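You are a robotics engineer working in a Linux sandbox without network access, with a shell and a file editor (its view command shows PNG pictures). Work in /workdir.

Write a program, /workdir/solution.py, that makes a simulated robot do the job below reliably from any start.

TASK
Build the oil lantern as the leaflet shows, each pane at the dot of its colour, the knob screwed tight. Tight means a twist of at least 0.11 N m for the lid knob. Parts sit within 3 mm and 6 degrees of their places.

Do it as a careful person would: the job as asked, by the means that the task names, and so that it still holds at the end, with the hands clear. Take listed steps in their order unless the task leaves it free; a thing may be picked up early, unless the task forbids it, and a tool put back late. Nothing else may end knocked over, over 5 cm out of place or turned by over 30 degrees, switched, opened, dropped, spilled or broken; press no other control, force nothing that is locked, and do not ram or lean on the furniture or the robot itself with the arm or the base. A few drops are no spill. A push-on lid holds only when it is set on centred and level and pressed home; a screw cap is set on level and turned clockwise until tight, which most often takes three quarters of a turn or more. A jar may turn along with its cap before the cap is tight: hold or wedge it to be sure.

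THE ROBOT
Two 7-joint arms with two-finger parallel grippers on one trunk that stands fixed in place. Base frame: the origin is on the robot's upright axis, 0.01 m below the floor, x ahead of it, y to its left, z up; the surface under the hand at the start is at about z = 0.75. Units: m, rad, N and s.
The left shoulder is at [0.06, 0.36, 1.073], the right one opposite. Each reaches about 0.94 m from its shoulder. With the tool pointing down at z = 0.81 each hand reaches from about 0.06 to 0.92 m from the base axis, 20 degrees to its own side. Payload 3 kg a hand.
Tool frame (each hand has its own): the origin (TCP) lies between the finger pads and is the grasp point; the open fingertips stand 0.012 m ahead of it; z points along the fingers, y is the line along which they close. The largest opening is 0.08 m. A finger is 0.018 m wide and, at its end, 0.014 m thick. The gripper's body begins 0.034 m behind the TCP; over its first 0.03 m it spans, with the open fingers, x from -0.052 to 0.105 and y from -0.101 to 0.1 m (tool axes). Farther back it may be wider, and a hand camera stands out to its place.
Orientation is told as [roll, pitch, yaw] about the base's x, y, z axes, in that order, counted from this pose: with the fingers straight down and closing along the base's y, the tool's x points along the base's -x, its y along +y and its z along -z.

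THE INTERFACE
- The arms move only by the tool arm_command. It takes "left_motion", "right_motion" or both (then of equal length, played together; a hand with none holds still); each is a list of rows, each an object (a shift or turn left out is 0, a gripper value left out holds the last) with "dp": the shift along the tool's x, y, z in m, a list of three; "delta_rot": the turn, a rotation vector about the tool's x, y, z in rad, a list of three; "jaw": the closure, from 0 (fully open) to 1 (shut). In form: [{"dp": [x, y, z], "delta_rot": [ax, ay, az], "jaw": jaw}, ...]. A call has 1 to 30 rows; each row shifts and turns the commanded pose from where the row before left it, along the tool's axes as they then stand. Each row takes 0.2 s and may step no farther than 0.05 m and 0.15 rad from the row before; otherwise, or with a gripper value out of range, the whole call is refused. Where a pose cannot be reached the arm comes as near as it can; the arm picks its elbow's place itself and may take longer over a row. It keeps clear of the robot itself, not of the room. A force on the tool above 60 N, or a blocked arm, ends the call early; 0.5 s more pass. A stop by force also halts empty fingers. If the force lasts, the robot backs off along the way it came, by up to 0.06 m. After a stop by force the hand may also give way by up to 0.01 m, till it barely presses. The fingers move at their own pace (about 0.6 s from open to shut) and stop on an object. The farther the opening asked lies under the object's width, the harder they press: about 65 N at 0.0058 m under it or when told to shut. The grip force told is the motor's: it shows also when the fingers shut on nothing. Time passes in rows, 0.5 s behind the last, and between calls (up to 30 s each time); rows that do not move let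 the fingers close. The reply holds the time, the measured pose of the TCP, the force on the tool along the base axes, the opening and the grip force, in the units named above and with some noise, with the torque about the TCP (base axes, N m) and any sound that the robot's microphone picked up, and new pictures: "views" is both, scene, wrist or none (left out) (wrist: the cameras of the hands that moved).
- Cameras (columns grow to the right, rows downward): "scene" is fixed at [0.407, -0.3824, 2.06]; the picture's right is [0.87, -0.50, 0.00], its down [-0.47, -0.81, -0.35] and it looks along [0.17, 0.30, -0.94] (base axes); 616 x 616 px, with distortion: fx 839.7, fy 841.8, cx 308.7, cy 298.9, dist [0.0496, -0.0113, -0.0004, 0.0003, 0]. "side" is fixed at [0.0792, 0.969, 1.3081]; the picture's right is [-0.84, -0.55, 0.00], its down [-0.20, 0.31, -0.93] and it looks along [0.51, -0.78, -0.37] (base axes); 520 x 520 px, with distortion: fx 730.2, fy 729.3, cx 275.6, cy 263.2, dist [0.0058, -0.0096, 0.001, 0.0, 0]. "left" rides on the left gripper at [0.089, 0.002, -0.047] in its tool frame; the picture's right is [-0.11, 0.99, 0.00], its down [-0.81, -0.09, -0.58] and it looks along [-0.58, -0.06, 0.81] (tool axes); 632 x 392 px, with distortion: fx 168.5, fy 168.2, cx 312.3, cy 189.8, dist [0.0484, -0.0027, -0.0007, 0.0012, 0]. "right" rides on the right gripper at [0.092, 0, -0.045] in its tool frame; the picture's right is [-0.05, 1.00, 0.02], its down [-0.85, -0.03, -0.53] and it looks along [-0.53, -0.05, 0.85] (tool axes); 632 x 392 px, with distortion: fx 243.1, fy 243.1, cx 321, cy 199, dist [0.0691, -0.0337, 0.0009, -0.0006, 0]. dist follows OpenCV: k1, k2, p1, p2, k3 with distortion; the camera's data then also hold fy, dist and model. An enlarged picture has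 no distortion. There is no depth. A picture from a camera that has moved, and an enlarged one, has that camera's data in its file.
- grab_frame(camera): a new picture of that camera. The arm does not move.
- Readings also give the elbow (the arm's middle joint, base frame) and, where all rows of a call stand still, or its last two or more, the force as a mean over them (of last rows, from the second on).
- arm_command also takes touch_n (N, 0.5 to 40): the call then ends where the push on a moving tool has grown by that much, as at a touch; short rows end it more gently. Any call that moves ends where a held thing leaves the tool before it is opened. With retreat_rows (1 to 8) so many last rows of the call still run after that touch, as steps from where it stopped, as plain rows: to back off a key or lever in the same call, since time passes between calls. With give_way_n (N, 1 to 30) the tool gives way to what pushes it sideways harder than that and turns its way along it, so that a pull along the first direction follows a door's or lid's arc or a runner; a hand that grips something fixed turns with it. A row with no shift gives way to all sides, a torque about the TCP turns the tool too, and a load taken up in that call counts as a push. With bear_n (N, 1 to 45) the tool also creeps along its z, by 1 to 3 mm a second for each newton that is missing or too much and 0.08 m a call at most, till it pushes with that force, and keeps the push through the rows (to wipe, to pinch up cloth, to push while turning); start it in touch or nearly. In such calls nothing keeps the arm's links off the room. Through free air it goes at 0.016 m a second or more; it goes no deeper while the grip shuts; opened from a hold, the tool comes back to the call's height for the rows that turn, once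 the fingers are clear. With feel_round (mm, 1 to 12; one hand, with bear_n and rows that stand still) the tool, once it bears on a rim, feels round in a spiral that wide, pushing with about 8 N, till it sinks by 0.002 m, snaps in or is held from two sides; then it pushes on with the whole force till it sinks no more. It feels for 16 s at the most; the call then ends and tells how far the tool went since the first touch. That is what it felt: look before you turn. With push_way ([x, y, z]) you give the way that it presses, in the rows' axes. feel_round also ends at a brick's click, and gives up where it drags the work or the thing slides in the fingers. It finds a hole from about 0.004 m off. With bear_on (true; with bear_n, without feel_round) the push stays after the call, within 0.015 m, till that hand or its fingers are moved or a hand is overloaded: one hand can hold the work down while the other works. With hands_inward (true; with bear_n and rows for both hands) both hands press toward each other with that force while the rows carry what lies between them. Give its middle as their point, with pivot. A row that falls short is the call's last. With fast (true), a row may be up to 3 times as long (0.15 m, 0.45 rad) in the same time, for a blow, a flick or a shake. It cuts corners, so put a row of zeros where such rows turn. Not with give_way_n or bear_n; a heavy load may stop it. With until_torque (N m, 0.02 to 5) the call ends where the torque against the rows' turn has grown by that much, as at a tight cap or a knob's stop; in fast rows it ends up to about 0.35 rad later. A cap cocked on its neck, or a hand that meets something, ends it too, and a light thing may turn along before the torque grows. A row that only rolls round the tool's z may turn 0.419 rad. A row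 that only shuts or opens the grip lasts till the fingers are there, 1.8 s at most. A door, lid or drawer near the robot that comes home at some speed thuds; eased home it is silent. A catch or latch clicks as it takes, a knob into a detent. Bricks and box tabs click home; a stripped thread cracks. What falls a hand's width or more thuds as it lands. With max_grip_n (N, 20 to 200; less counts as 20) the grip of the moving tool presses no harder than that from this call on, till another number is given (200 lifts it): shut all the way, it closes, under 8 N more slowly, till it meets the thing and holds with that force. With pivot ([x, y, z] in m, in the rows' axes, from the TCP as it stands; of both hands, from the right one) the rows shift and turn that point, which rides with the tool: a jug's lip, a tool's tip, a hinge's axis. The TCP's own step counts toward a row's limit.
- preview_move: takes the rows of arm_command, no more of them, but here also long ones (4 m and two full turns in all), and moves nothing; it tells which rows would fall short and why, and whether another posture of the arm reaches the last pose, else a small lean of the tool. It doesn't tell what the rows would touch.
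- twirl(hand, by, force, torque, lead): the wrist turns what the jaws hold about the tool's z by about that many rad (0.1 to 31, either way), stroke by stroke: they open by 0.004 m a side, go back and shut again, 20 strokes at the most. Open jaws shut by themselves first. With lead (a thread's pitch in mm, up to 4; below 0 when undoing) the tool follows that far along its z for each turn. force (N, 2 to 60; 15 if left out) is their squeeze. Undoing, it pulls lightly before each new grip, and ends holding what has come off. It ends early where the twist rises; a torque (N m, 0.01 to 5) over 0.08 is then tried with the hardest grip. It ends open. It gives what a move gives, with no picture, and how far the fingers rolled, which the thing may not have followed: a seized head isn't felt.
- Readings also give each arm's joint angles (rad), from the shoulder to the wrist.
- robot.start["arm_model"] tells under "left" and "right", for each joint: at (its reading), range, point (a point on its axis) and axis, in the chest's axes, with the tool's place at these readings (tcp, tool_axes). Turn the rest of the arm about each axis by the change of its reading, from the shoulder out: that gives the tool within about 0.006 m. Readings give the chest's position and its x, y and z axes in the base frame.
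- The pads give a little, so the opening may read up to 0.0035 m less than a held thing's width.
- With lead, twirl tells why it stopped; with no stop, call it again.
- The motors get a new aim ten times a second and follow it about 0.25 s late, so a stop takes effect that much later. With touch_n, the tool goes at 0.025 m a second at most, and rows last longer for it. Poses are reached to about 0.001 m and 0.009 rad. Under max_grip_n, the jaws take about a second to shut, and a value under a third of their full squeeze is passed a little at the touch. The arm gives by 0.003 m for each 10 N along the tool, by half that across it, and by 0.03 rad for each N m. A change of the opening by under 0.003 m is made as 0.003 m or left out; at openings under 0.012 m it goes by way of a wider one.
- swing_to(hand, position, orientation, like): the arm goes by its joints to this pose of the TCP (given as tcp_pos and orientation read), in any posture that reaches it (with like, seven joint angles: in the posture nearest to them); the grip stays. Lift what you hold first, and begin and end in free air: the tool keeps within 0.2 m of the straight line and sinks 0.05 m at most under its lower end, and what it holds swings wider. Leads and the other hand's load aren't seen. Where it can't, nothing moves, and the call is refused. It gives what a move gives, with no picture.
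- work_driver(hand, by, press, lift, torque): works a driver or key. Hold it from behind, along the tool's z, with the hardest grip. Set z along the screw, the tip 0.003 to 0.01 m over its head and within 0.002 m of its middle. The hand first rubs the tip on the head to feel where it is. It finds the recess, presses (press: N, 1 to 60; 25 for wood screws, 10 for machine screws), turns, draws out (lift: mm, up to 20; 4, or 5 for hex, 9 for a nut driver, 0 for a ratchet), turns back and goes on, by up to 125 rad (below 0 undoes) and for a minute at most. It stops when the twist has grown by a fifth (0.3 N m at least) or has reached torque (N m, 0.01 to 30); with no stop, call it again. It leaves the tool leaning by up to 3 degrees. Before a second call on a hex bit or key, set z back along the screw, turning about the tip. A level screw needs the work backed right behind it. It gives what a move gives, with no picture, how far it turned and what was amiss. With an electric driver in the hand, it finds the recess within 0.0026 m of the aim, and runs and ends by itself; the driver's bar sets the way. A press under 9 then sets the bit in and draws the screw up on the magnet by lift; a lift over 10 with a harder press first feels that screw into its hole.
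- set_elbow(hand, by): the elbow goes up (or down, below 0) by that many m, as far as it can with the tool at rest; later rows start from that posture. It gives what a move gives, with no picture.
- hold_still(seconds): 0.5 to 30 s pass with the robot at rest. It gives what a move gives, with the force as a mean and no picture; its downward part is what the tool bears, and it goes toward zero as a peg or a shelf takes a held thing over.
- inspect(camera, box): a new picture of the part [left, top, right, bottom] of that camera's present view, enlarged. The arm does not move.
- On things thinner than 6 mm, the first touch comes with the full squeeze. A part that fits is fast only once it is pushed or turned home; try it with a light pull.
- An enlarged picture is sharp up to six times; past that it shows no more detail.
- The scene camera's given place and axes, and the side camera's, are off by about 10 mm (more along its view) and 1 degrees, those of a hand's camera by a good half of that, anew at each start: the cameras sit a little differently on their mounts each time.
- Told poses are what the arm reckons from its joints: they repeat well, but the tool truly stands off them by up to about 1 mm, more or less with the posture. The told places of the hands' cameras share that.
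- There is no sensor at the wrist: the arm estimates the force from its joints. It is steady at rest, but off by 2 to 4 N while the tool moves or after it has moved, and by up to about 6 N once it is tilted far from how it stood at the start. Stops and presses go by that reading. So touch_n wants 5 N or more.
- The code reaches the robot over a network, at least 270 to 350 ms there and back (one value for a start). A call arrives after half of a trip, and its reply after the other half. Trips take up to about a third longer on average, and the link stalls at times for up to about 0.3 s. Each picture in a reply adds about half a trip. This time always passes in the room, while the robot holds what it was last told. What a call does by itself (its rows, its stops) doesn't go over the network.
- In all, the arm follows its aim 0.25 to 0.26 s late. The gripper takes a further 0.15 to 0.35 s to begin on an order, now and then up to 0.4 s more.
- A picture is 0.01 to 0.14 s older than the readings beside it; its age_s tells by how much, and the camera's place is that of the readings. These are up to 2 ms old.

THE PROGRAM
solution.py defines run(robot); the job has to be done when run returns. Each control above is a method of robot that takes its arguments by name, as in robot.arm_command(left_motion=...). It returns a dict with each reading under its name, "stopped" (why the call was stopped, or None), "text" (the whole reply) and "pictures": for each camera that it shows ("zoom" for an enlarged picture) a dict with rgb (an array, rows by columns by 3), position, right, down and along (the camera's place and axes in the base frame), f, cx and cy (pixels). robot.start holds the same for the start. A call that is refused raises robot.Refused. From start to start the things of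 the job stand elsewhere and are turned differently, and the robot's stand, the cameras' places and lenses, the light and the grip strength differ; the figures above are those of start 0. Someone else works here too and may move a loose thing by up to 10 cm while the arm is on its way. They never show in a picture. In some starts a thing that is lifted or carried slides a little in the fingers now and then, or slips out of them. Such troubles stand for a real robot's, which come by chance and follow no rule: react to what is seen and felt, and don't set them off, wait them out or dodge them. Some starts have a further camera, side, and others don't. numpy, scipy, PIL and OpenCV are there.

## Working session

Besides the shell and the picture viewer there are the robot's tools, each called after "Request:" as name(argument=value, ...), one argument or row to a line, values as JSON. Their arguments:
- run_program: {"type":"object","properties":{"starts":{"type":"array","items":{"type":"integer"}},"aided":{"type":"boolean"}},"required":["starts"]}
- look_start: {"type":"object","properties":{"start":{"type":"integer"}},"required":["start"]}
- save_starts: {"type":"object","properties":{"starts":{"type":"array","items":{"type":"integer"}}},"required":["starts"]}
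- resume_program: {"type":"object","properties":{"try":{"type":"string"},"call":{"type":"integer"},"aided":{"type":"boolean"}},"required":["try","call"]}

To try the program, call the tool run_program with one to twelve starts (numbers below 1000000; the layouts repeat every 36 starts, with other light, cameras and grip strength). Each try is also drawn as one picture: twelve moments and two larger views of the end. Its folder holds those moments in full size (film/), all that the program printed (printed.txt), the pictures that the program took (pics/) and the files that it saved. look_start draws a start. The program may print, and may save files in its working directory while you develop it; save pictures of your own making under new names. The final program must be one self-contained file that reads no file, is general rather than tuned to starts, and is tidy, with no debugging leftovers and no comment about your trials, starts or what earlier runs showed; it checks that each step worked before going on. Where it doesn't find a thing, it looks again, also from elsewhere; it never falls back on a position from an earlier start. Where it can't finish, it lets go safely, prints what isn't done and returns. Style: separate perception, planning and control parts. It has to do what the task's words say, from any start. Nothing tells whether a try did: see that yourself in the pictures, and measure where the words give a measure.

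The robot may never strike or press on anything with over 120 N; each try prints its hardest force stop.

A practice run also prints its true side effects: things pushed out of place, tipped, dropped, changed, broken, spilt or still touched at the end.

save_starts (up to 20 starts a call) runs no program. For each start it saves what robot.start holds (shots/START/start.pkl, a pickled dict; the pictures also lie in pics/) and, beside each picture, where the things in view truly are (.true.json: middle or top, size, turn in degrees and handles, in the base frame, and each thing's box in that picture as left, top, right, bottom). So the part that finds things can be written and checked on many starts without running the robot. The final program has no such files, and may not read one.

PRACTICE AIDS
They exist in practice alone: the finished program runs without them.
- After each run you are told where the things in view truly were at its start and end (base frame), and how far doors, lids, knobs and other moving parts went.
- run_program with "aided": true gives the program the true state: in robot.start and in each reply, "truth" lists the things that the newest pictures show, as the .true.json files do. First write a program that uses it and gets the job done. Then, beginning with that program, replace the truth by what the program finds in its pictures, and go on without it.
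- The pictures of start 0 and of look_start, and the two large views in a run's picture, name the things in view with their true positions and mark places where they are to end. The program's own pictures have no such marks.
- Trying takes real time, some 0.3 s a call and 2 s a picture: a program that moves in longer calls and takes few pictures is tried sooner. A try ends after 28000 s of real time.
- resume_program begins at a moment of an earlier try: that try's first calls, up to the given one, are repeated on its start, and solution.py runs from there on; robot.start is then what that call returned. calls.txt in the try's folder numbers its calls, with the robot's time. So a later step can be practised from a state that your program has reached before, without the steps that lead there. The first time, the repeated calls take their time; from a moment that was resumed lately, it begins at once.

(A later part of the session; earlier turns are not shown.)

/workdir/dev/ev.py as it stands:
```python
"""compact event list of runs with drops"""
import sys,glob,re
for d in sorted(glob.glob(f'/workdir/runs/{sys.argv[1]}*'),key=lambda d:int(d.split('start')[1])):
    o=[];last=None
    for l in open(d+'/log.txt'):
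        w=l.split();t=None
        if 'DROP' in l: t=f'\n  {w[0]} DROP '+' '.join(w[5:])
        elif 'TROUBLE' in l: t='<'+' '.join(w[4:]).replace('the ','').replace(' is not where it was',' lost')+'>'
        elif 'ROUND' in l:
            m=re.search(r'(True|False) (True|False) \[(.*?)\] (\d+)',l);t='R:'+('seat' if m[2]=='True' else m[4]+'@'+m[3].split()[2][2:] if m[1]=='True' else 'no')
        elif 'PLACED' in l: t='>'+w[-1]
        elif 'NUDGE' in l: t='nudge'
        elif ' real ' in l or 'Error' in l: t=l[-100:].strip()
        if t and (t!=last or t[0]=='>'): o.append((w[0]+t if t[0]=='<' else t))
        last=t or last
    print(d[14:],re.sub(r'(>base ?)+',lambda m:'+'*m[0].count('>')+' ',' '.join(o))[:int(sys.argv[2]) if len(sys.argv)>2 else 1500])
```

Request:
run_program(
  starts=[20,23,56,57,58,59],
  aided=true,
)

```text
start 20: the program ran to its end; ended at 1658 s after 948 calls; force stops 0; side effects: none; picture: runs/050_start20/film.png
truly, at the start (base frame, m): grooved post middle [0.631, 0.215, 0.811], turned 75.0 degrees; grooved post middle [0.651, 0.168, 0.811], turned -87.0 degrees; grooved post middle [0.675, 0.234, 0.811], turned 36.0 degrees; grooved post middle [0.695, 0.187, 0.811], turned 48.0 degrees; grooved post middle [0.72, 0.253, 0.811], turned -151.0 degrees; grooved post middle [0.74, 0.207, 0.811], turned -55.0 degrees; red pane middle [0.767, -0.194, 0.795], turned -87.0 degrees; orange pane middle [0.871, -0.188, 0.795], turned -87.0 degrees; yellow pane middle [0.802, -0.192, 0.795], turned 93.0 degrees; green pane middle [0.732, -0.196, 0.795], turned 93.0 degrees; blue pane middle [0.697, -0.198, 0.795], turned -87.0 degrees; purple pane middle [0.836, -0.19, 0.795], turned -87.0 degrees; drip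 dish middle [0.556, -0.209, 0.757], turned -78.0 degrees; candle cup middle [0.714, 0.378, 0.761], turned 140.0 degrees; votive candle middle [0.518, 0.292, 0.766], turned 60.0 degrees; lantern crown middle [0.495, -0.095, 0.755], turned 105.0 degrees
truly, at the end (base frame, m): grooved post middle [0.798, 0.056, 0.807], turned 59.0 degrees; grooved post middle [0.796, -0.047, 0.807], turned -61.0 degrees; grooved post middle [0.736, -0.046, 0.807], turned 119.0 degrees; grooved post middle [0.739, 0.058, 0.807], turned -2.0 degrees; grooved post middle [0.827, 0.004, 0.807], turned -1.0 degrees; grooved post middle [0.707, 0.007, 0.807], turned 59.0 degrees; red pane middle [0.723, 0.033, 0.806], turned -122.0 degrees; orange pane middle [0.722, -0.019, 0.806], turned -62.0 degrees; yellow pane middle [0.766, -0.046, 0.806], turned -2.0 degrees; green pane middle [0.812, -0.022, 0.806], turned 59.0 degrees; blue pane middle [0.813, 0.03, 0.806], turned -61.0 degrees; purple pane middle [0.769, 0.057, 0.806], turned 178.0 degrees; drip dish middle [0.768, 0.005, 0.769], turned -109.0 degrees; candle cup middle [0.767, 0.005, 0.776], turned 154.0 degrees; votive candle middle [0.768, 0.006, 0.786], turned 29.0 degrees; lantern crown middle [0.767, 0.006, 0.854], turned 179.0 degrees

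start 23: the program ran to its end; ended at 1453 s after 810 calls; force stops 0; side effects: none; picture: runs/050_start23/film.png
truly, at the start (base frame, m): grooved post middle [0.568, 0.137, 0.794], turned -71.0 degrees; grooved post middle [0.568, 0.084, 0.794], turned -167.0 degrees; grooved post middle [0.618, 0.136, 0.794], turned 17.0 degrees; grooved post middle [0.618, 0.085, 0.794], turned 156.0 degrees; grooved post middle [0.668, 0.137, 0.794], turned 38.0 degrees; grooved post middle [0.668, 0.084, 0.794], turned 52.0 degrees; red pane middle [0.712, -0.189, 0.777], turned 101.0 degrees; orange pane middle [0.783, -0.175, 0.777], turned 101.0 degrees; yellow pane middle [0.748, -0.182, 0.777], turned -79.0 degrees; green pane middle [0.819, -0.169, 0.777], turned -79.0 degrees; blue pane middle [0.854, -0.162, 0.777], turned 101.0 degrees; purple pane middle [0.677, -0.195, 0.777], turned 101.0 degrees; drip dish middle [0.742, 0.31, 0.738], turned -64.0 degrees; candle cup middle [0.837, 0.055, 0.742], turned -98.0 degrees; votive candle middle [0.494, 0.057, 0.748], turned 38.0 degrees; lantern crown middle [0.547, -0.357, 0.736], turned 124.0 degrees
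truly, at the end (base frame, m): grooved post middle [0.777, -0.065, 0.79], turned -20.0 degrees; grooved post middle [0.767, -0.004, 0.79], turned 160.0 degrees; grooved post middle [0.708, 0.018, 0.79], turned -20.0 degrees; grooved post middle [0.73, -0.105, 0.79], turned 159.0 degrees; grooved post middle [0.661, -0.022, 0.79], turned 40.0 degrees; grooved post middle [0.671, -0.083, 0.79], turned -20.0 degrees; red pane middle [0.666, -0.053, 0.789], turned 100.0 degrees; orange pane middle [0.701, -0.094, 0.789], turned 159.0 degrees; yellow pane middle [0.754, -0.085, 0.789], turned -140.0 degrees; green pane middle [0.772, -0.035, 0.789], turned -81.0 degrees; blue pane middle [0.738, 0.007, 0.789], turned 159.0 degrees; purple pane middle [0.685, -0.002, 0.789], turned 40.0 degrees; drip dish middle [0.719, -0.043, 0.75], turned -144.0 degrees; candle cup middle [0.719, -0.043, 0.758], turned 170.0 degrees; votive candle middle [0.719, -0.042, 0.768], turned -58.0 degrees; lantern crown middle [0.719, -0.043, 0.839], turned 160.0 degrees

start 56: the program ran to its end; ended at 1505 s after 832 calls; force stops 0; side effects: none; picture: runs/050_start56/film.png
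truly, at the start (base frame, m): grooved post middle [0.631, 0.215, 0.811], turned 75.0 degrees; grooved post middle [0.651, 0.168, 0.811], turned -87.0 degrees; grooved post middle [0.675, 0.234, 0.811], turned 36.0 degrees; grooved post middle [0.695, 0.187, 0.811], turned 48.0 degrees; grooved post middle [0.72, 0.253, 0.811], turned -151.0 degrees; grooved post middle [0.74, 0.207, 0.811], turned -55.0 degrees; red pane middle [0.767, -0.194, 0.795], turned -87.0 degrees; orange pane middle [0.871, -0.188, 0.795], turned -87.0 degrees; yellow pane middle [0.802, -0.192, 0.795], turned 93.0 degrees; green pane middle [0.732, -0.196, 0.795], turned 93.0 degrees; blue pane middle [0.697, -0.198, 0.795], turned -87.0 degrees; purple pane middle [0.836, -0.19, 0.795], turned -87.0 degrees; drip dish middle [0.556, -0.209, 0.757], turned -78.0 degrees; candle cup middle [0.714, 0.378, 0.761], turned 140.0 degrees; votive candle middle [0.518, 0.292, 0.766], turned 60.0 degrees; lantern crown middle [0.495, -0.095, 0.755], turned 105.0 degrees
truly, at the end (base frame, m): grooved post middle [0.799, 0.058, 0.807], turned 60.0 degrees; grooved post middle [0.799, -0.045, 0.807], turned -60.0 degrees; grooved post middle [0.739, -0.045, 0.807], turned 120.0 degrees; grooved post middle [0.739, 0.059, 0.807], turned 0.0 degrees; grooved post middle [0.83, 0.006, 0.807], turned -120.0 degrees; grooved post middle [0.709, 0.007, 0.807], turned 60.0 degrees; red pane middle [0.724, 0.032, 0.806], turned -119.0 degrees; orange pane middle [0.725, -0.019, 0.806], turned -60.0 degrees; yellow pane middle [0.769, -0.046, 0.806], turned -1.0 degrees; green pane middle [0.814, -0.02, 0.806], turned 59.0 degrees; blue pane middle [0.814, 0.032, 0.806], turned -59.0 degrees; purple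 pane middle [0.768, 0.058, 0.806], turned 180.0 degrees; drip dish middle [0.769, 0.006, 0.769], turned 27.0 degrees; candle cup middle [0.769, 0.007, 0.776], turned 156.0 degrees; votive candle middle [0.769, 0.007, 0.786], turned 60.0 degrees; lantern crown middle [0.769, 0.006, 0.854], turned 179.0 degrees

start 57: the program ran to its end; ended at 3411 s after 1842 calls; force stops 0; side effects: none; picture: runs/050_start57/film.png
truly, at the start (base frame, m): grooved post middle [0.578, 0.271, 0.81], turned 72.0 degrees; grooved post middle [0.594, 0.224, 0.81], turned -120.0 degrees; grooved post middle [0.623, 0.286, 0.81], turned -47.0 degrees; grooved post middle [0.639, 0.239, 0.81], turned 14.0 degrees; grooved post middle [0.668, 0.301, 0.81], turned -120.0 degrees; grooved post middle [0.684, 0.254, 0.81], turned 159.0 degrees; red pane middle [0.515, -0.108, 0.794], turned 71.0 degrees; orange pane middle [0.613, -0.14, 0.794], turned -109.0 degrees; yellow pane middle [0.58, -0.129, 0.794], turned -109.0 degrees; green pane middle [0.483, -0.097, 0.794], turned -109.0 degrees; blue pane middle [0.645, -0.151, 0.794], turned 71.0 degrees; purple pane middle [0.548, -0.118, 0.794], turned -109.0 degrees; drip dish middle [0.881, -0.229, 0.757], turned -179.0 degrees; candle cup middle [0.402, 0.26, 0.76], turned -82.0 degrees; votive candle middle [0.454, 0.124, 0.766], turned 87.0 degrees; lantern crown middle [0.55, -0.251, 0.754], turned 86.0 degrees
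truly, at the end (base frame, m): grooved post middle [0.745, 0.013, 0.806], turned 16.0 degrees; grooved post middle [0.731, -0.044, 0.806], turned -164.0 degrees; grooved post middle [0.674, -0.061, 0.806], turned -104.0 degrees; grooved post middle [0.631, -0.02, 0.806], turned 76.0 degrees; grooved post middle [0.702, 0.054, 0.806], turned -44.0 degrees; grooved post middle [0.646, 0.037, 0.806], turned 137.0 degrees; red pane middle [0.653, -0.04, 0.805], turned 137.0 degrees; orange pane middle [0.703, -0.052, 0.805], turned -164.0 degrees; yellow pane middle [0.738, -0.016, 0.805], turned -104.0 degrees; green pane middle [0.724, 0.034, 0.805], turned -44.0 degrees; blue pane middle [0.673, 0.046, 0.805], turned -163.0 degrees; purple pane middle [0.638, 0.008, 0.805], turned -104.0 degrees; drip dish middle [0.688, -0.004, 0.768], turned -137.0 degrees; candle cup middle [0.688, -0.004, 0.776], turned -51.0 degrees; votive candle middle [0.688, -0.004, 0.785], turned 88.0 degrees; lantern crown middle [0.688, -0.004, 0.852], turned -103.0 degrees

start 58: the program ran to its end; ended at 1415 s after 807 calls; force stops 0; side effects: none; picture: runs/050_start58/film.png
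truly, at the start (base frame, m): grooved post middle [0.668, 0.11, 0.806], turned 89.0 degrees; grooved post middle [0.667, 0.056, 0.806], turned -87.0 degrees; grooved post middle [0.72, 0.109, 0.806], turned 140.0 degrees; grooved post middle [0.719, 0.055, 0.806], turned 150.0 degrees; grooved post middle [0.771, 0.107, 0.806], turned -126.0 degrees; grooved post middle [0.77, 0.054, 0.806], turned -112.0 degrees; red pane middle [0.716, -0.267, 0.788], turned 71.0 degrees; orange pane middle [0.646, -0.242, 0.788], turned 71.0 degrees; yellow pane middle [0.681, -0.254, 0.788], turned 72.0 degrees; green pane middle [0.786, -0.291, 0.788], turned -109.0 degrees; blue pane middle [0.751, -0.279, 0.788], turned -109.0 degrees; purple pane middle [0.611, -0.23, 0.788], turned 71.0 degrees; drip dish middle [0.607, -0.015, 0.748], turned 79.0 degrees; candle cup middle [0.904, 0.123, 0.752], turned -97.0 degrees; votive candle middle [0.518, -0.09, 0.758], turned -136.0 degrees; lantern crown middle [0.534, -0.409, 0.745], turned 10.0 degrees
truly, at the end (base frame, m): grooved post middle [0.804, -0.062, 0.802], turned 148.0 degrees; grooved post middle [0.8, -0.126, 0.802], turned -33.0 degrees; grooved post middle [0.744, -0.156, 0.802], turned 147.0 degrees; grooved post middle [0.75, -0.028, 0.802], turned -153.0 degrees; grooved post middle [0.693, -0.057, 0.802], turned -93.0 degrees; grooved post middle [0.69, -0.121, 0.802], turned -153.0 degrees; red pane middle [0.692, -0.09, 0.8], turned 87.0 degrees; orange pane middle [0.717, -0.139, 0.8], turned 147.0 degrees; yellow pane middle [0.773, -0.141, 0.8], turned 27.0 degrees; green pane middle [0.802, -0.094, 0.8], turned -92.0 degrees; blue pane middle [0.777, -0.045, 0.8], turned -33.0 degrees; purple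 pane middle [0.722, -0.043, 0.8], turned 27.0 degrees; drip dish middle [0.746, -0.092, 0.76], turned -179.0 degrees; candle cup middle [0.746, -0.092, 0.769], turned -99.0 degrees; votive candle middle [0.746, -0.092, 0.778], turned -94.0 degrees; lantern crown middle [0.746, -0.092, 0.851], turned 88.0 degrees

start 59: the program ran to its end; ended at 1453 s after 766 calls; force stops 0; side effects: none; picture: runs/050_start59/film.png
truly, at the start (base frame, m): grooved post middle [0.568, 0.137, 0.794], turned -71.0 degrees; grooved post middle [0.568, 0.084, 0.794], turned -167.0 degrees; grooved post middle [0.618, 0.136, 0.794], turned 17.0 degrees; grooved post middle [0.618, 0.085, 0.794], turned 156.0 degrees; grooved post middle [0.668, 0.137, 0.794], turned 38.0 degrees; grooved post middle [0.668, 0.084, 0.794], turned 52.0 degrees; red pane middle [0.712, -0.189, 0.777], turned 101.0 degrees; orange pane middle [0.783, -0.175, 0.777], turned 101.0 degrees; yellow pane middle [0.748, -0.182, 0.777], turned -79.0 degrees; green pane middle [0.819, -0.169, 0.777], turned -79.0 degrees; blue pane middle [0.854, -0.162, 0.777], turned 101.0 degrees; purple pane middle [0.677, -0.195, 0.777], turned 101.0 degrees; drip dish middle [0.742, 0.31, 0.738], turned -64.0 degrees; candle cup middle [0.837, 0.055, 0.742], turned -98.0 degrees; votive candle middle [0.494, 0.057, 0.748], turned 38.0 degrees; lantern crown middle [0.547, -0.357, 0.736], turned 124.0 degrees
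truly, at the end (base frame, m): grooved post middle [0.659, -0.022, 0.79], turned -80.0 degrees; grooved post middle [0.67, -0.084, 0.79], turned 100.0 degrees; grooved post middle [0.707, 0.018, 0.79], turned -20.0 degrees; grooved post middle [0.729, -0.105, 0.79], turned 40.0 degrees; grooved post middle [0.766, -0.003, 0.79], turned 160.0 degrees; grooved post middle [0.777, -0.065, 0.79], turned -20.0 degrees; red pane middle [0.665, -0.053, 0.789], turned 100.0 degrees; orange pane middle [0.7, -0.094, 0.789], turned -20.0 degrees; yellow pane middle [0.753, -0.085, 0.789], turned -141.0 degrees; green pane middle [0.771, -0.034, 0.789], turned -79.0 degrees; blue pane middle [0.736, 0.007, 0.789], turned 160.0 degrees; purple pane middle [0.683, -0.002, 0.789], turned 39.0 degrees; drip dish middle [0.719, -0.043, 0.75], turned -144.0 degrees; candle cup middle [0.719, -0.043, 0.758], turned 167.0 degrees; votive candle middle [0.718, -0.043, 0.768], turned -58.0 degrees; lantern crown middle [0.718, -0.043, 0.839], turned 100.0 degrees
```

```bash
cd /workdir; python dev/ev.py 050; cd dev; python chk.py 050
```

```text
050_start20 >table + >dish >cup +++++++++++ >rack ++ >crown >bowl >lid 948  1658 real 2493 cpu 95
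050_start23 + >dish >cup +++++++++ 463<orange pane lost> R:seat ++ >rack ++ >crown >bowl >lid 810  1453 real 2059 cpu 86
050_start56 102<dish lost> R:0@749 + >dish >cup +++++++++++ >rack ++ >crown >bowl >lid 832  1505 real 2135 cpu 103
050_start57 102<dish lost> R:0@749 + >dish >cup +++++++ 444<blue pane does not go in> >rack ++++++ 921<bowl lost> R:0@749 >crown 973<lid lost> R:no 1001<lid lost> 1138<lid is not to be seen> 1842  3411 real 4224 cpu 924
050_start58 + >dish >cup +++++++++++++ >crown >bowl >lid 807  1415 real 2208 cpu 78
050_start59 + >dish >cup +++++++++++ >rack ++ >crown >bowl >lid 766  1453 real 1942 cpu 82
050_start20 twist [0.15, 0.15, 0.26] bowl [ 0.6  0.4 94.8] lid [ -2.2  -0.5 110.1] knob [ -2.3  -0.5 135.8] pecks 57 lean 0
050_start23 twist [0.23] bowl [ 0.7 -0.3 94.5] lid [  1.4   2.3 110.5] knob [  1.4   2.  136.3] pecks 56 lean 0
050_start56 twist [0.21] bowl [-0.2 -0.1 94.6] lid [ -2.2   0.  110.3] knob [ -2.6  -0.5 136. ] pecks 60 lean 0
050_start57 twist [] bowl [-0.5 -1.  95.1] lid [-34.4  37.5 147.2] knob [137.6 165.6   0.1] pecks 120 lean 0
050_start58 twist [0.17, 0.25] bowl [ 0.7  1.1 94.7] lid [  1.1  -1.9 110.2] knob [  0.7  -2.1 136. ] pecks 50 lean 0
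050_start59 twist [0.18] bowl [ 0.4 -0.9 95.2] lid [  2.3   1.4 110.3] knob [  3.1   2.3 136.3] pecks 52 lean 0
```

```bash
cd /workdir; cat src/60_job*
```

```text
# ---------------------------------------------------------------------------
# Job
# ---------------------------------------------------------------------------

class Builder:
    """Takes the leaflet's steps in their order."""

    TRIES = 8
    # The knob: a stroke's angle, the twist that counts as tight, and the push of each stroke.
    STROKE, TWIST = 4.6, 0.17
    RUNNING, TESTING = [15] * 7, [30, 37, 45]
    # Tries at a seat: the aim's shift along the tool's x and y (mm), and the push to feel round with.
    PECKING = [(0, 0, 0), (-0.9, 0, 0), (0.6, 0, 0), (-1.7, 0, 8), (-0.5, 0.9, 0), (-0.5, -0.9, 12),
               (-0.5, 0, 25)]
    # The knob's thread may catch at a mere touch; drawing back would then lift the lid.
    FEELING = [(0, 0, 10), (0, 0, 12), (0, 0, 15)]

    def __init__(self, robot):
        self.world = World()
        self.body, self.planner = Body(robot, self.world), Planner(self.world)
        self.scout = Scout(self.body, self.world)
        self.steps, self.lost, self.twist, self.finished = [], None, 0.0, False

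    @property
    def tight(self):
        return self.twist > self.TWIST

    def build(self):
        scout = self.scout
        for action in (scout.survey, scout.map_clutter, scout.name_panes,
                       self.lay_out_steps, self.make_room):
            self.persist(action)
        self.assemble()
        print(f"The lantern is built; the knob took a twist of {self.twist:.2f} N m.")

    def assemble(self):
        for _ in range(3 * len(self.world.kit)):
            if self.finished:
                return self.body.park()
            self.persist(self.advance)
        raise Trouble("the work does not get on")

    def lay_out_steps(self):
        """Lists for each step its parts, with the seats that each may take."""
        world, base = self.world, self.world.base
        sockets = [Seat(base, socket, TENON, bearing(socket), 3) for socket in SOCKETS]
        sockets.sort(key=lambda seat: -seat.pose.p[0])
        sides = {f"{colour} pane": Seat(base, (a + b) / 2, POST_HEIGHT + 12, bearing(b - a), 2)
                 for colour, a, b in zip(name_colours(world.dots), SOCKETS, np.roll(SOCKETS, -1, 0))}
        self.steps = [
            {world.dish: [Seat(base, UP * RECESS_FLOOR, BASE_TOP - RECESS_FLOOR)]},
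            {world.cup: [Seat(world.dish, UP * 3, 12)]},
            {world.candle: [Seat(world.cup, UP * 2.8, 19.6)]},
            {post: sockets for post in world.posts},
            {pane: [sides[pane.name]] for pane in world.panes},
            {world.crown: [Seat(base, UP * (BASE_TOP + POST_HEIGHT), 12.4, turns=6)]},
            {world.bowl: [Seat(world.crown, UP * -0.4, 10.5)]},
            {world.lid: [Seat(world.bowl, UP * 15.8, 5.8)]},
            {world.knob: [Seat(world.lid, UP * 28, 4.6)]}]

    def undone(self):
        """Step by step, the parts that are not yet in place, each with a free seat."""
        free = self.world.free
        steps = [[(part, free(seats)[0]) for part, seats in step.items() if part.seat not in seats]
                 for step in self.steps]
        return [wants for wants in steps if wants]

    def persist(self, action):
        for tries_left in reversed(range(self.TRIES)):
            try:
                self.recover()
                return action()
            except Trouble as trouble:
                if not tries_left:
                    raise
                if isinstance(trouble, Lost):
                    self.lost = trouble.part

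    def recover(self):
        """Puts down what a hand still holds, and finds what is lost or missing."""
        for arm in self.body.arms.values():
            if arm.held:
                self.put_down(arm)
        self.scout.survey()
        if self.lost:
            seats = sum((step.get(self.lost, []) for step in self.steps), self.world.slots_for(self.lost))
            self.scout.find_again(self.lost, seats)
            self.lost = None

    @contextmanager
    def attempt(self, pose):
        """Notes the tool pose as one to avoid, should something go wrong there."""
        try:
            yield
        except Trouble:
            self.world.mishaps.append(pose)
            raise

    def make_room(self):
        """Moves the parts away from the base that the growing lantern would hem in."""
        moves = [(part, seats[k % len(seats)]) for step in self.steps
                 for k, (part, seats) in enumerate(step.items())]
        for k, (part, seat) in enumerate(moves):
            if not part.seat and k > 2:
                plan = self.planner.forethought(part, seat, moves[:k])
                if plan.hand:
                    self.bring([(part, plan.seat)])

    def advance(self):
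        """Takes the next step; a part that has fallen over is first stood up, as soon as it can be."""
        if not self.undone():
            return self.true_up() if self.tight else self.tighten()
        wants = self.undone()[0]
        standing = [(part, seat) for part, seat in wants if not part.lies]
        fallen = [part for part, _ in wants if part.lies]
        for part in filter(self.planner.graspable, fallen):
            with suppress(NoWay):
                return self.bring([(part, stand) for stand in self.planner.stands(part)])
        try:
            self.bring(standing)
        except NoWay:
            if not fallen:
                raise
            self.drag(fallen[0])

    def drag(self, part):
        """Draws a fallen part to where a hand gets at it."""
        hand, start, end = self.planner.dragging(part)
        self.world.mishaps.append(start)
        self.body.go_over(self.body.arms[hand], start, 0)
        self.lost = part
        self.body.arms[hand].wipe(start, end)
        self.world.move(part, part.pose.shifted((end.p - start.p) / 2))

    def bring(self, wants):
        """Brings one of the parts to its seat, or nearer to it."""
        for _ in range(4):
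            plan = self.planner.choose(wants)
            arm, part, believed = self.body.arms[plan.hand], plan.part, plan.part.pose
            with self.attempt(believed @ plan.grip):
                self.body.go_over(arm, believed @ plan.grip, opening(part, plan.pinch))
                self.scout.locate(arm.camera, part, 5 * MM, np.pi)
                if norm(part.pose.p - believed.p) < 4 * MM and part.pose.angle_to(believed) < 5 * DEG:
                    self.take(arm, plan)
                    return self.put(arm, plan.seat)
            wants = [want for want in wants if want[0] is part]
        raise Trouble(f"the {part.name} cannot be measured")

    def take(self, arm, plan):
        part = plan.part
        goal = part.pose @ plan.grip
        clear = 30 * MM if part.lies else part.cloud[:, 2].max() - arm.bulk().lowest(goal) + 6 * MM
        back = clear * (way_out(goal) if part.lies else UP)
        arm.lower(goal.shifted(back))
        if not self.scout.sees(arm.camera, part, 4 * MM, 5 * DEG):
            raise Lost(part)
        goal = part.pose @ plan.grip
        arm.settle(goal.shifted(back), MM)
        if part.lies:
            arm.dip(goal, deeper=3 * MM * (arm.bulk().lowest(goal) < part.floor + MM))
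        else:
            arm.lower(goal)
        arm.hold(part, plan.pinch)
        depth, part.seat = part.seat.depth if part.seat else 0, None
        arm.move(arm.aim.shifted(UP * (depth + 10) * part.scale), step=8 * MM)

    def put(self, arm, seat):
        """Sets the held part into the seat, lets go, and looks whether it sits right."""
        part = arm.held
        cost, turn = self.planner.placing(arm, seat)
        if cost == np.inf:
            raise Trouble(f"the {part.name} cannot be set in as it is held")
        with self.attempt(seat.pose @ turn @ arm.grip):
            self.insert(arm, seat, turn)
            # Round parts go toward the lantern's axis, so that their play does not add up.
            stacked = part.shape.round and part.shape is not KNOB
            inward = level((seat.pose.p + seat.holder.root.pose.p) / 2 - part.pose.p)
            arm.let_go(opening(part, arm.pinch), inward * stacked)
            self.world.found(part, seat.pose @ turn, seat if seat.holder.shape else None)
            self.scout.locate(arm.camera, part, 0 if part.root is self.world.base else 4 * MM, np.pi)
            if part.seat and not seat.holds(part.pose):
                raise Lost(part)

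    def insert(self, arm, seat, turn):
        """Lowers the part into the seat; where it stands on the rim, aims anew, then feels round."""
        def goal(height):
            return (seat.pose @ turn @ arm.grip).shifted(UP * height)

        def look(*search):
            if seat.holder.shape:
                self.scout.locate(arm.camera, seat.holder, *search)
            self.scout.check_grip(arm)

        mouth, end = seat.depth * arm.held.scale, last_drop(arm.held, arm.pinch, seat)
        home = end + (min(0.55 * mouth, 4 * MM) or 4 * MM)
        self.body.go_over(arm, goal(mouth + 35 * MM))
        look(5 * MM, np.pi)
        arm.lower(goal(mouth + 15 * MM))
        for x, y, push in self.FEELING if arm.held.shape is KNOB else self.PECKING:
            look()
            aside = level(arm.aim.R @ (x, y, 0)) * MM
            arm.settle(goal(mouth + 12 * MM).shifted(aside), 0.7 * MM)
            arm.touch(goal((end if mouth else 0) - 3 * MM).shifted(aside))
            if push and arm.pose.p[2] > goal(home).p[2]:
                arm.feel(push, 2.5 * MM)
            if arm.pose.p[2] < goal(home).p[2]:
                return
            arm.move(Pose(level(arm.aim.p) + UP * max(goal(mouth + 15 * MM).p[2], arm.aim.p[2] + 10 * MM),
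                          arm.aim.R), step=8 * MM)
        raise Trouble(f"the {arm.held.name} does not go in")

    def put_down(self, arm):
        rests = self.planner.rests(arm.held)
        if not rests:
            raise Trouble(f"there is no room for the {arm.held.name}")
        self.put(arm, min(rests, key=lambda rest: self.planner.placing(arm, rest)[0]))

    def at_knob(self, arm, start):
        """The tool pose that grips the seated knob, with the last joint at the start angle."""
        pose = tool_pose(self.world.knob.point(UP * (KNOB_PINCH.tips + 1)) + 12 * MM * UP)
        return pose.turned(UP * (start - roll(arm.hand, pose)))

    def over_knob(self, start):
        """Brings the nearer hand over the knob and measures where that is; gives the arm."""
        knob = self.world.knob
        arm = self.body.nearest(knob.pose.p)
        self.body.go_over(arm, self.at_knob(arm, start), opening(knob, KNOB_PINCH))
        self.scout.locate(arm.camera, knob, 2 * MM)
        return arm

    def grip_knob(self, arm, start):
        arm.settle(self.at_knob(arm, start), 0.6 * MM)
        arm.shut(self.world.knob, KNOB_PINCH)

    def tighten(self):
        """Screws the knob down till the twist is enough. Pressing keeps the lid from turning along."""
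        def torque(**options):
            return np.mean([arm.wring(0.06, **options) for _ in range(20)])

        world, half = self.world, self.STROKE / 2
        arm = self.over_knob(half)
        for press in self.RUNNING + self.TESTING:
            testing = press in self.TESTING
            self.grip_knob(arm, half)
            with arm.bearing_down(press):
                arm.wring(half if testing else self.STROKE, bear_n=press)
                loaded = testing and torque(bear_n=press)
            arm.open(opening(world.knob, KNOB_PINCH))
            if testing:
                arm.wring(roll(arm.hand, arm.aim))
                self.twist = loaded - torque()
            arm.wring(roll(arm.hand, arm.aim) - half)
            arm.aim_anew()
            if self.tight:
                return
            self.scout.sees(arm.camera, world.lid, 4 * MM, np.pi)
            self.scout.sees(arm.camera, world.knob, 2 * MM)
        raise Trouble("the knob does not get tight")

    def true_up(self):
        """Looks whether the top still sits right, and brings it back onto the axis by the knob."""
        world, arm = self.world, self.over_knob(0)
        inward = level(world.base.pose.p - world.knob.pose.p)
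        if world.lid.pose.lean > 4 * DEG:
            raise Lost(world.lid)
        self.finished = norm(inward) < 1.8 * MM
        if not self.finished:
            self.grip_knob(arm, 0)
            arm.let_go(opening(world.knob, KNOB_PINCH), inward)

    def give_up(self, reason):
        """Sets down what is held, takes the hands away, and tells what is left to do."""
        for arm in self.body.arms.values():
            with suppress(Trouble):
                if arm.held:
                    self.put_down(arm)
            with suppress(Trouble):
                if arm.held:
                    arm.touch(arm.aim.shifted(UP * (self.world.table - arm.aim.p[2])))
                    arm.open(opening(arm.held, arm.pinch))
        with suppress(Trouble):
            self.body.park()
        left = [f"setting in the {part.name}" for wants in self.undone() for part, _ in wants]
        left += [] if self.tight else ["tightening the knob"]
        print(f"Stopped: {reason}. Not done: {', '.join(left) if self.steps else 'all of the job'}.")


def run(robot):
    builder = Builder(robot)
    try:
        builder.build()
    except Exception as reason:
        builder.give_up(reason)
```

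```bash
cd /workdir; ls runs/050_start57 | head -30; awk '$1>=880 && $1<=1060' runs/050_start57/log.txt | cut -c1-200 | head -220
```

```text
calls.txt
film
film.png
joints.txt
log.txt
ov
pics
printed.txt
snap
solution.py
880  1916    ! right [0.6734, 0.0468, 0.8377] [-0.4, -0.2, -0.8] 0.003 stopped in row 8 (right hand): touch
880  1916    touched [0.1 0.8 3.3] [-0.3 -0.   0.3]
881  1917    settle [ 0.   0.4 -0.3] [-0.3 -0.1  0.3]
884  1920   #329 see base 0.86 d[ 0.3 -0.3  0. ] r[-0.  -0.   0.2]  0.1s
885  1920   #330 see blue pane 0.84 d[ 0.   0.8 -0. ] r[-0.1 -0.  -0.1] true[ 1.  -0.6  0.5] 0.0s
885  1920 PLACED blue pane [ 0.   0.8 -0. ] base
885  1920 ---
885  1920 PLAN crown right cost 1.6 w37.6 tilt 0 roll -2.6 at [ 0.548 -0.252  0.749] -> base 0.2s
888  1936    elbow [0.206, -0.2801, 1.3538]
889  1938    elbow [0.206, -0.2801, 1.3538]
890  1938   #331 see crown 0.92 d[1.7 1.2 0. ] r[ 0. -0.  0.] true[ 0.  -0.   0.5] 0.1s
891  1944    reached [-1.   0.4 -0.7] [ 0.3 -0.  -0.2]
892  1944   #332 see crown 0.94 d[0.  0.1 0.2] r[-0.  0. -0.] true[0.  0.1 0.6] 0.1s
895  1948    settle [-1.   0.6 -0.6] [ 0.3 -0.  -0.2]
896  1950    reached [-0.   0.3 -0. ] [-0.2 -0.1 -0.2]
897  1951    shut crown 37.9
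901  1963   #333 see base 0.77 d[-0.1  0.3  0. ] r[-0.  -0.  -0.1]  0.1s
902  1963   #334 held crown 0.82 d[-0.8 -0.4 -0.2] r[ 0.  -0.1 -0.5] true[-0.4 -0.2  0.4] 0.2s
903  1966    reached [-0.1 -0.3  0.4] [ 0.  -0.1 -0.4]
904  1966   #335 see base 0.77 d[ 0.1 -0.  -0. ] r[-0.  -0.  -0.1]  0.1s
905  1966   #336 held crown 0.90 d[-0.1 -0.   0. ] r[-0.  0. -0.] true[0.1 0.1 0.3] 0.2s
906  1969    settle [-0.3 -0.2  0.5] [-0.  -0.  -0.3]
907  1972    ! right [0.6461, 0.0075, 0.8614] [0.2, -1.2, 0.4] 0.0389 stopped in row 11 (right hand): touch
907  1972    touched [-0.4  0.6  2.7] [ 0.  -0.1 -0.3]
908  1973    settle [ 0.1  0.  -0.3] [ 0.  -0.1 -0.3]
911  1976   #337 see base 0.76 d[-0.3 -0.  -0. ] r[-0.  -0.   0.1]  0.1s
912  1976   #338 see crown 0.88 d[-0.1 -0.4 -0.6] r[-0.1 -0.   0.3] true[-0.2  0.1  0.6] 0.0s
912  1976 PLACED crown [-0.1 -0.4 -0.6] base
912  1976 ---
912  1976 PLAN bowl right cost 0.9 w54.1 tilt 0 roll -0.2 at [0.47  0.012 0.749] -> crown 0.4s
914  1981   #339 see bowl 0.83 d[ 0.7  0.1 -0.2] r[-0.  0.  0.]  0.1s
915  1987    reached [ 0.5 -0.7 -0.5] [-0.2  0.2 -0.1]
916  1987   #340 see bowl 0.84 d[ 0.1 -0.   0.4] r[ 0. -0. -0.]  0.1s
917  1989    settle [ 0.6 -0.6 -0.8] [-0.3  0.2 -0.1]
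918  1991    reached [ 0.4 -0.6 -0.1] [-0.3  0.2 -0.1]
919  1993    shut bowl 52.3
921  1996    ! right [0.4948, 0.01, 0.9141] [-0.5, -1.5, -1.4] 0.0 heard: thud stopped in row 6 (right hand): the held thing left the tool; the commanded pose is now the measured one
921  1996 TROUBLE put the bowl is not where it was
921  1996 ---
923  2004    elbow [-0.123, -0.3021, 1.3371]
924  2005    elbow [-0.123, -0.3021, 1.3371]
926  2012    elbow [0.1659, 0.3079, 1.3779]
931  2024    elbow [0.18, 0.286, 1.3681]
938  2049   #341 side bowl 0.83 d[-0.2 -0.   0.5] r[ 0.6  0.9 -0. ]  8.5s
938  2049   #342 side bowl 0.83 d[-0.2 -0.   0.5] r[ 0.6  0.9 -0. ]  8.5s
938  2049   #343 side bowl 0.83 d[-0.2 -0.   0.5] r[ 0.6  0.9 -0. ]  8.5s
938  2049 ROUND bowl True False [0.515 0.042 0.749] 0 [0.05, 0.75, 0.41, 0.38, 0.14, 0.28, 0.11, 0.29, 0.34, 0.26, 0.25, 0.35, 0.22, 0.83, 0.4] 9s
938  2049 PLAN bowl right cost 0.5 w54.1 tilt 0 roll -1.1 at [0.515 0.042 0.749] -> crown 0.4s
940  2058    elbow [-0.1061, 0.271, 1.3401]
942  2064   #344 see bowl 0.83 d[ 0.5  1.1 -0. ] r[-0. -0. -0.]  0.1s
943  2070    reached [ 0.4 -0.3  0.4] [-0.   0.1 -0.2]
944  2070   #345 see bowl 0.82 d[-0.3  0.2  0.3] r[-0. -0.  0.]  0.1s
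945  2072    settle [ 0.5 -0.2  1.4] [-0.   0.1 -0.2]
946  2074    reached [0.3 0.6 0.9] [-0.   0.1 -0.2]
947  2076    shut bowl 52.3
950  2082   #346 see base 0.80 d[ 0.   0.2 -0. ] r[-0. -0.  0.]  0.1s
951  2082   #347 see crown 0.85 d[-0.   0.2  0.1] r[ 0. -0.  0.] true[-0.2  0.5  0.7] 0.2s
952  2082   #348 held bowl 0.76 d[-0.3  0.5 -4.7] r[ 0.4 -0.  -0. ]  0.2s
953  2086    reached [-0.2 -0.  -0.2] [ 0.  -0.2 -0. ]
954  2086   #349 see base 0.85 d[-0. -0.  0.] r[-0.   0.  -0.1]  0.1s
955  2086   #350 see crown 0.86 d[-0.   0.   0.1] r[-0.   0.   0.1] true[-0.3  0.5  0.7] 0.0s
956  2086   #351 held bowl 0.82 d[-0.   0.1  0. ] r[ 0.1 -0.1 -0. ]  0.2s
957  2090    settle [-0.1  0.1  0.2] [ 0.1  0.1 -0.1]
958  2093    ! right [0.6883, -0.0035, 0.8775] [0.6, -0.7, -0.4] 0.0533 stopped in row 10 (right hand): touch
958  2093    touched [ 0.  -0.2  2.3] [ 0.1  0.1 -0.1]
959  2094    settle [-0.1 -0.2 -0.3] [-0.   0.2 -0. ]
962  2097   #352 see base 0.84 d[-0.  -0.3  0. ] r[-0. -0.  0.]  0.1s
963  2097   #353 see bowl 0.95 d[-0.1 -0.3 -0.4] r[ 0.1  0.  -0. ]  0.0s
963  2097 PLACED bowl [-0.1 -0.3 -0.4] crown
963  2097 ---
963  2097 PLAN lid right cost 0.0 w52.1 tilt 0 roll 0.0 at [0.343 0.217 0.749] -> bowl 0.0s
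965  2104    elbow [0.1921, -0.175, 1.3078]
966  2104   #354 see lid 0.88 d[-0.3 -1.5 -0.4] r[-0. -0.  0.]  0.1s
967  2110    reached [ 0.  -0.2 -0.1] [ 0.3 -0.   0.1]
968  2110   #355 see lid 0.85 d[-0.1  0.1  0.4] r[ 0.  0. -0.]  0.1s
969  2112    settle [ 0.2 -0.4 -0.3] [ 0.2 -0.   0.2]
970  2114    reached [-0.1 -0.1 -0.2] [ 0.2 -0.   0.2]
971  2116    shut lid 50.5
973  2122    ! right [0.6432, 0.0227, 0.9199] [0.2, -0.1, -1.4] 0.0 heard: thud stopped in row 18 (right hand): the held thing left the tool; the commanded pose is now the measured one
973  2122 TROUBLE put the lid is not where it was
973  2122 ---
975  2130    elbow [-0.129, -0.3101, 1.3338]
976  2132    elbow [-0.1081, -0.2752, 1.3401]
978  2138    elbow [0.253, 0.286, 1.326]
983  2150    elbow [0.282, 0.2929, 1.3031]
993  2213    elbow [-0.106, -0.2741, 1.341]
999  2229    elbow [0.21, 0.3389, 1.3621]
1000  2231    elbow [0.1931, 0.314, 1.368]
1001  2231   #356 side lid 0.47 d[ 0.2 -0.6 -8.6] r[ 0.8 -6.8 -0.1]  296.3s
1001  2231   #357 side lid 0.47 d[ 0.2 -0.6 -8.6] r[ 0.8 -6.8 -0.1]  296.3s
1001  2231   #358 side lid 0.47 d[ 0.2 -0.6 -8.6] r[ 0.8 -6.8 -0.1]  296.3s
1001  2231 ROUND lid False False [0.643 0.023 0.9  ] 0 [0.12, 0.11, 0.37, 0.12, 0.15, 0.15, 0.12, 0.15, 0.14, 0.1, 0.15, 0.0, 0.24, 0.1, 0.37, 0.32, 0.28, 0.25, 0.21, 0.11, 0.21, 0.21, 0.22, 0.21, 0.2
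1001  2231 TROUBLE recover the lid is not where it was
1001  2231 ---
1004  2238   #359 see post rack 0.82 d[ 0.5  0.9 -0.1] r[-0.  -0.  -0.1]  0.1s
1005  2238   #360 see pane rack 0.78 d[-1.1 -0.6  0. ] r[-0.   0.   0.1]  0.1s
1006  2238   #361 see knob 0.95 d[-0. -0. -0.] r[ 0. -0.  0.]  0.1s
1007  2238   #362 see lid 0.28 d[-0.1 -0.  -0. ] r[ 0. -0.  0.]  0.1s
1008  2238   #363 see lid 0.08 d[2.1 1.5 0. ] r[ 0.  0. 12.]  0.1s
1009  2238   #364 see lid 0.08 d[5.6 1.4 0. ] r[ 0.  -0.   5.4]  0.1s
1010  2238   #365 see lid 0.08 d[-2.4  2.1  0. ] r[ 0.   0.  12.3]  0.1s
1011  2238   #366 see lid 0.10 d[0.9 0.6 0. ] r[0.  0.  2.9]  0.1s
1012  2238   #367 see lid 0.13 d[-0.7 -0.1  0. ] r[ 0.  -0.   1.4]  0.1s
1013  2238   #368 see lid 0.15 d[-0.3 -0.3  0. ] r[-0.   0.   0.7]  0.1s
1014  2238   #369 see lid 0.15 d[-1.6  1.3  0. ] r[ 0.  0. -0.]  0.1s
1015  2238   #370 see lid 0.12 d[-0.6  5.1  0. ] r[-0.  -0.  -1.8]  0.1s
1016  2238   #371 see lid 0.14 d[-0.3  0.6 -0. ] r[0. 0. 0.]  0.1s
1017  2238   #372 see lid 0.41 d[ 2.8  3.5 -0. ] r[ -0.    0.  -13.1]  0.1s
1018  2238   #373 see lid 0.09 d[-1.3  2.3  0. ] r[ -0.    0.  -13.1]  0.1s
1019  2238   #374 see lid 0.10 d[ 1.  -1.8  0. ] r[ 0.  -0.  -3.3]  0.1s
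1020  2238   #375 see lid 0.07 d[-0.1  6.  -0. ] r[-0.   0.  13.1]  0.1s
1021  2238   #376 see lid 0.41 d[-5.4 -2.7  0. ] r[-0.   0.  -3.3]  0.1s
1024  2275   #377 see lid 0.05 d[ 1.   2.2 -0. ] r[ -0.  -0. -15.]  0.1s
1025  2275   #378 see lid 0.08 d[-0.9  6.4  0. ] r[-0.  0. -6.]  0.1s
1026  2275   #379 see lid 0.14 d[ 5.3  5.2 -0. ] r[-0.   0.   6.4]  0.1s
1027  2275   #380 see lid 0.05 d[ 0.7  0.5 -0. ] r[ 0.  -0.   6.7]  0.1s
1028  2275   #381 see lid 0.11 d[ 4.1  5.1 -0.1] r[-0.   0.  -5.9]  0.1s
1029  2275   #382 see lid 0.24 d[-2.9  6.2 -0. ] r[-0.  -0.  -0.1]  0.1s
1030  2275   #383 see lid 0.19 d[-1.3  0.8  0. ] r[-0.  -0.   0.4]  0.1s
1031  2275   #384 see lid 0.18 d[-1.1  4.8 -0. ] r[-0.  -0.   0.4]  0.1s
1032  2275   #385 see lid 0.34 d[-1.   3.7 -0. ] r[0.  0.  0.5]  0.1s
1033  2275   #386 see lid 0.10 d[-2.2  2.9  0. ] r[-0.   0.   3.1]  0.1s
1034  2275   #387 see lid 0.08 d[ 0.5 -0.6 -0. ] r[ 0.  0. -0.]  0.1s
1035  2275   #388 see lid 0.05 d[1.8 2.7 0. ] r[ 0. -0.  0.]  0.1s
1036  2275   #389 see lid 0.11 d[ 0.5 -0.1  0. ] r[ 0.  0. -0.]  0.1s
1037  2275   #390 see lid 0.06 d[-3.5  1.4 -0. ] r[ 0.  -0.   6.5]  0.1s
1038  2275   #391 see lid 0.09 d[5.5 5.  0. ] r[-0.   0.  13.1]  0.1s
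1041  2295   #392 see lid 0.03 d[-2.3 -3.3  0. ] r[-0.  -0.  -5.9]  0.1s
1042  2295   #393 see lid 0.07 d[1.8 3.5 0. ] r[  0.   0. -15.]  0.1s
1043  2295   #394 see lid 0.05 d[ 3.4 -0.4  0. ] r[-0.  -0.  -5.5]  0.1s
1044  2295   #395 see lid 0.06 d[ 1.7  6.2 -0. ] r[ 0.  -0.   3.3]  0.1s
1045  2295   #396 see lid 0.07 d[-3.1 -3.8  0. ] r[0.  0.  0.1]  0.1s
1046  2295   #397 see lid 0.15 d[-0.6  4.1 -0. ] r[ 0.   0.  10.1]  0.1s
1047  2295   #398 see lid 0.09 d[-2.6  2.6  0. ] r[ 0.  -0.   6.3]  0.1s
1048  2295   #399 see lid 0.16 d[-1.7 -5.6 -0. ] r[0.  0.  2.5]  0.1s
1049  2295   #400 see lid 0.08 d[-3.5  3.3  0. ] r[ 0.   0.  -3.1]  0.1s
1050  2295   #401 see lid 0.13 d[-2.5  6.7 -0. ] r[ 0.   0.  -0.8]  0.1s
1051  2295   #402 see lid 0.05 d[-0.3 -0.3 -0. ] r[ 0. -0. -0.]  0.1s
1052  2295   #403 see lid 0.09 d[ 2.8 -1.1 -0. ] r[ 0.   0.  -3.3]  0.1s
1053  2295   #404 see lid 0.08 d[2.8 5.6 0. ] r[  0.    0.  -13.1]  0.1s
1054  2295   #405 see lid 0.10 d[ 2.9 -1.2 -0. ] r[ -0.    0.  -19.6]  0.1s
1055  2295   #406 see lid 0.08 d[ 3.1  5.3 -0. ] r[ 0.   0.  -3.3]  0.1s
1058  2315   #407 see lid 0.11 d[-0.8 -3.7 -0. ] r[-0.  -0.   2.8]  0.1s
1059  2315   #408 see lid 0.00 d[0. 0. 0.] r[0. 0. 0.]  0.1s
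1060  2315   #409 see lid 0.10 d[ 2.1 -2.3  0. ] r[ -0.    0.  -13.1]  0.1s
```

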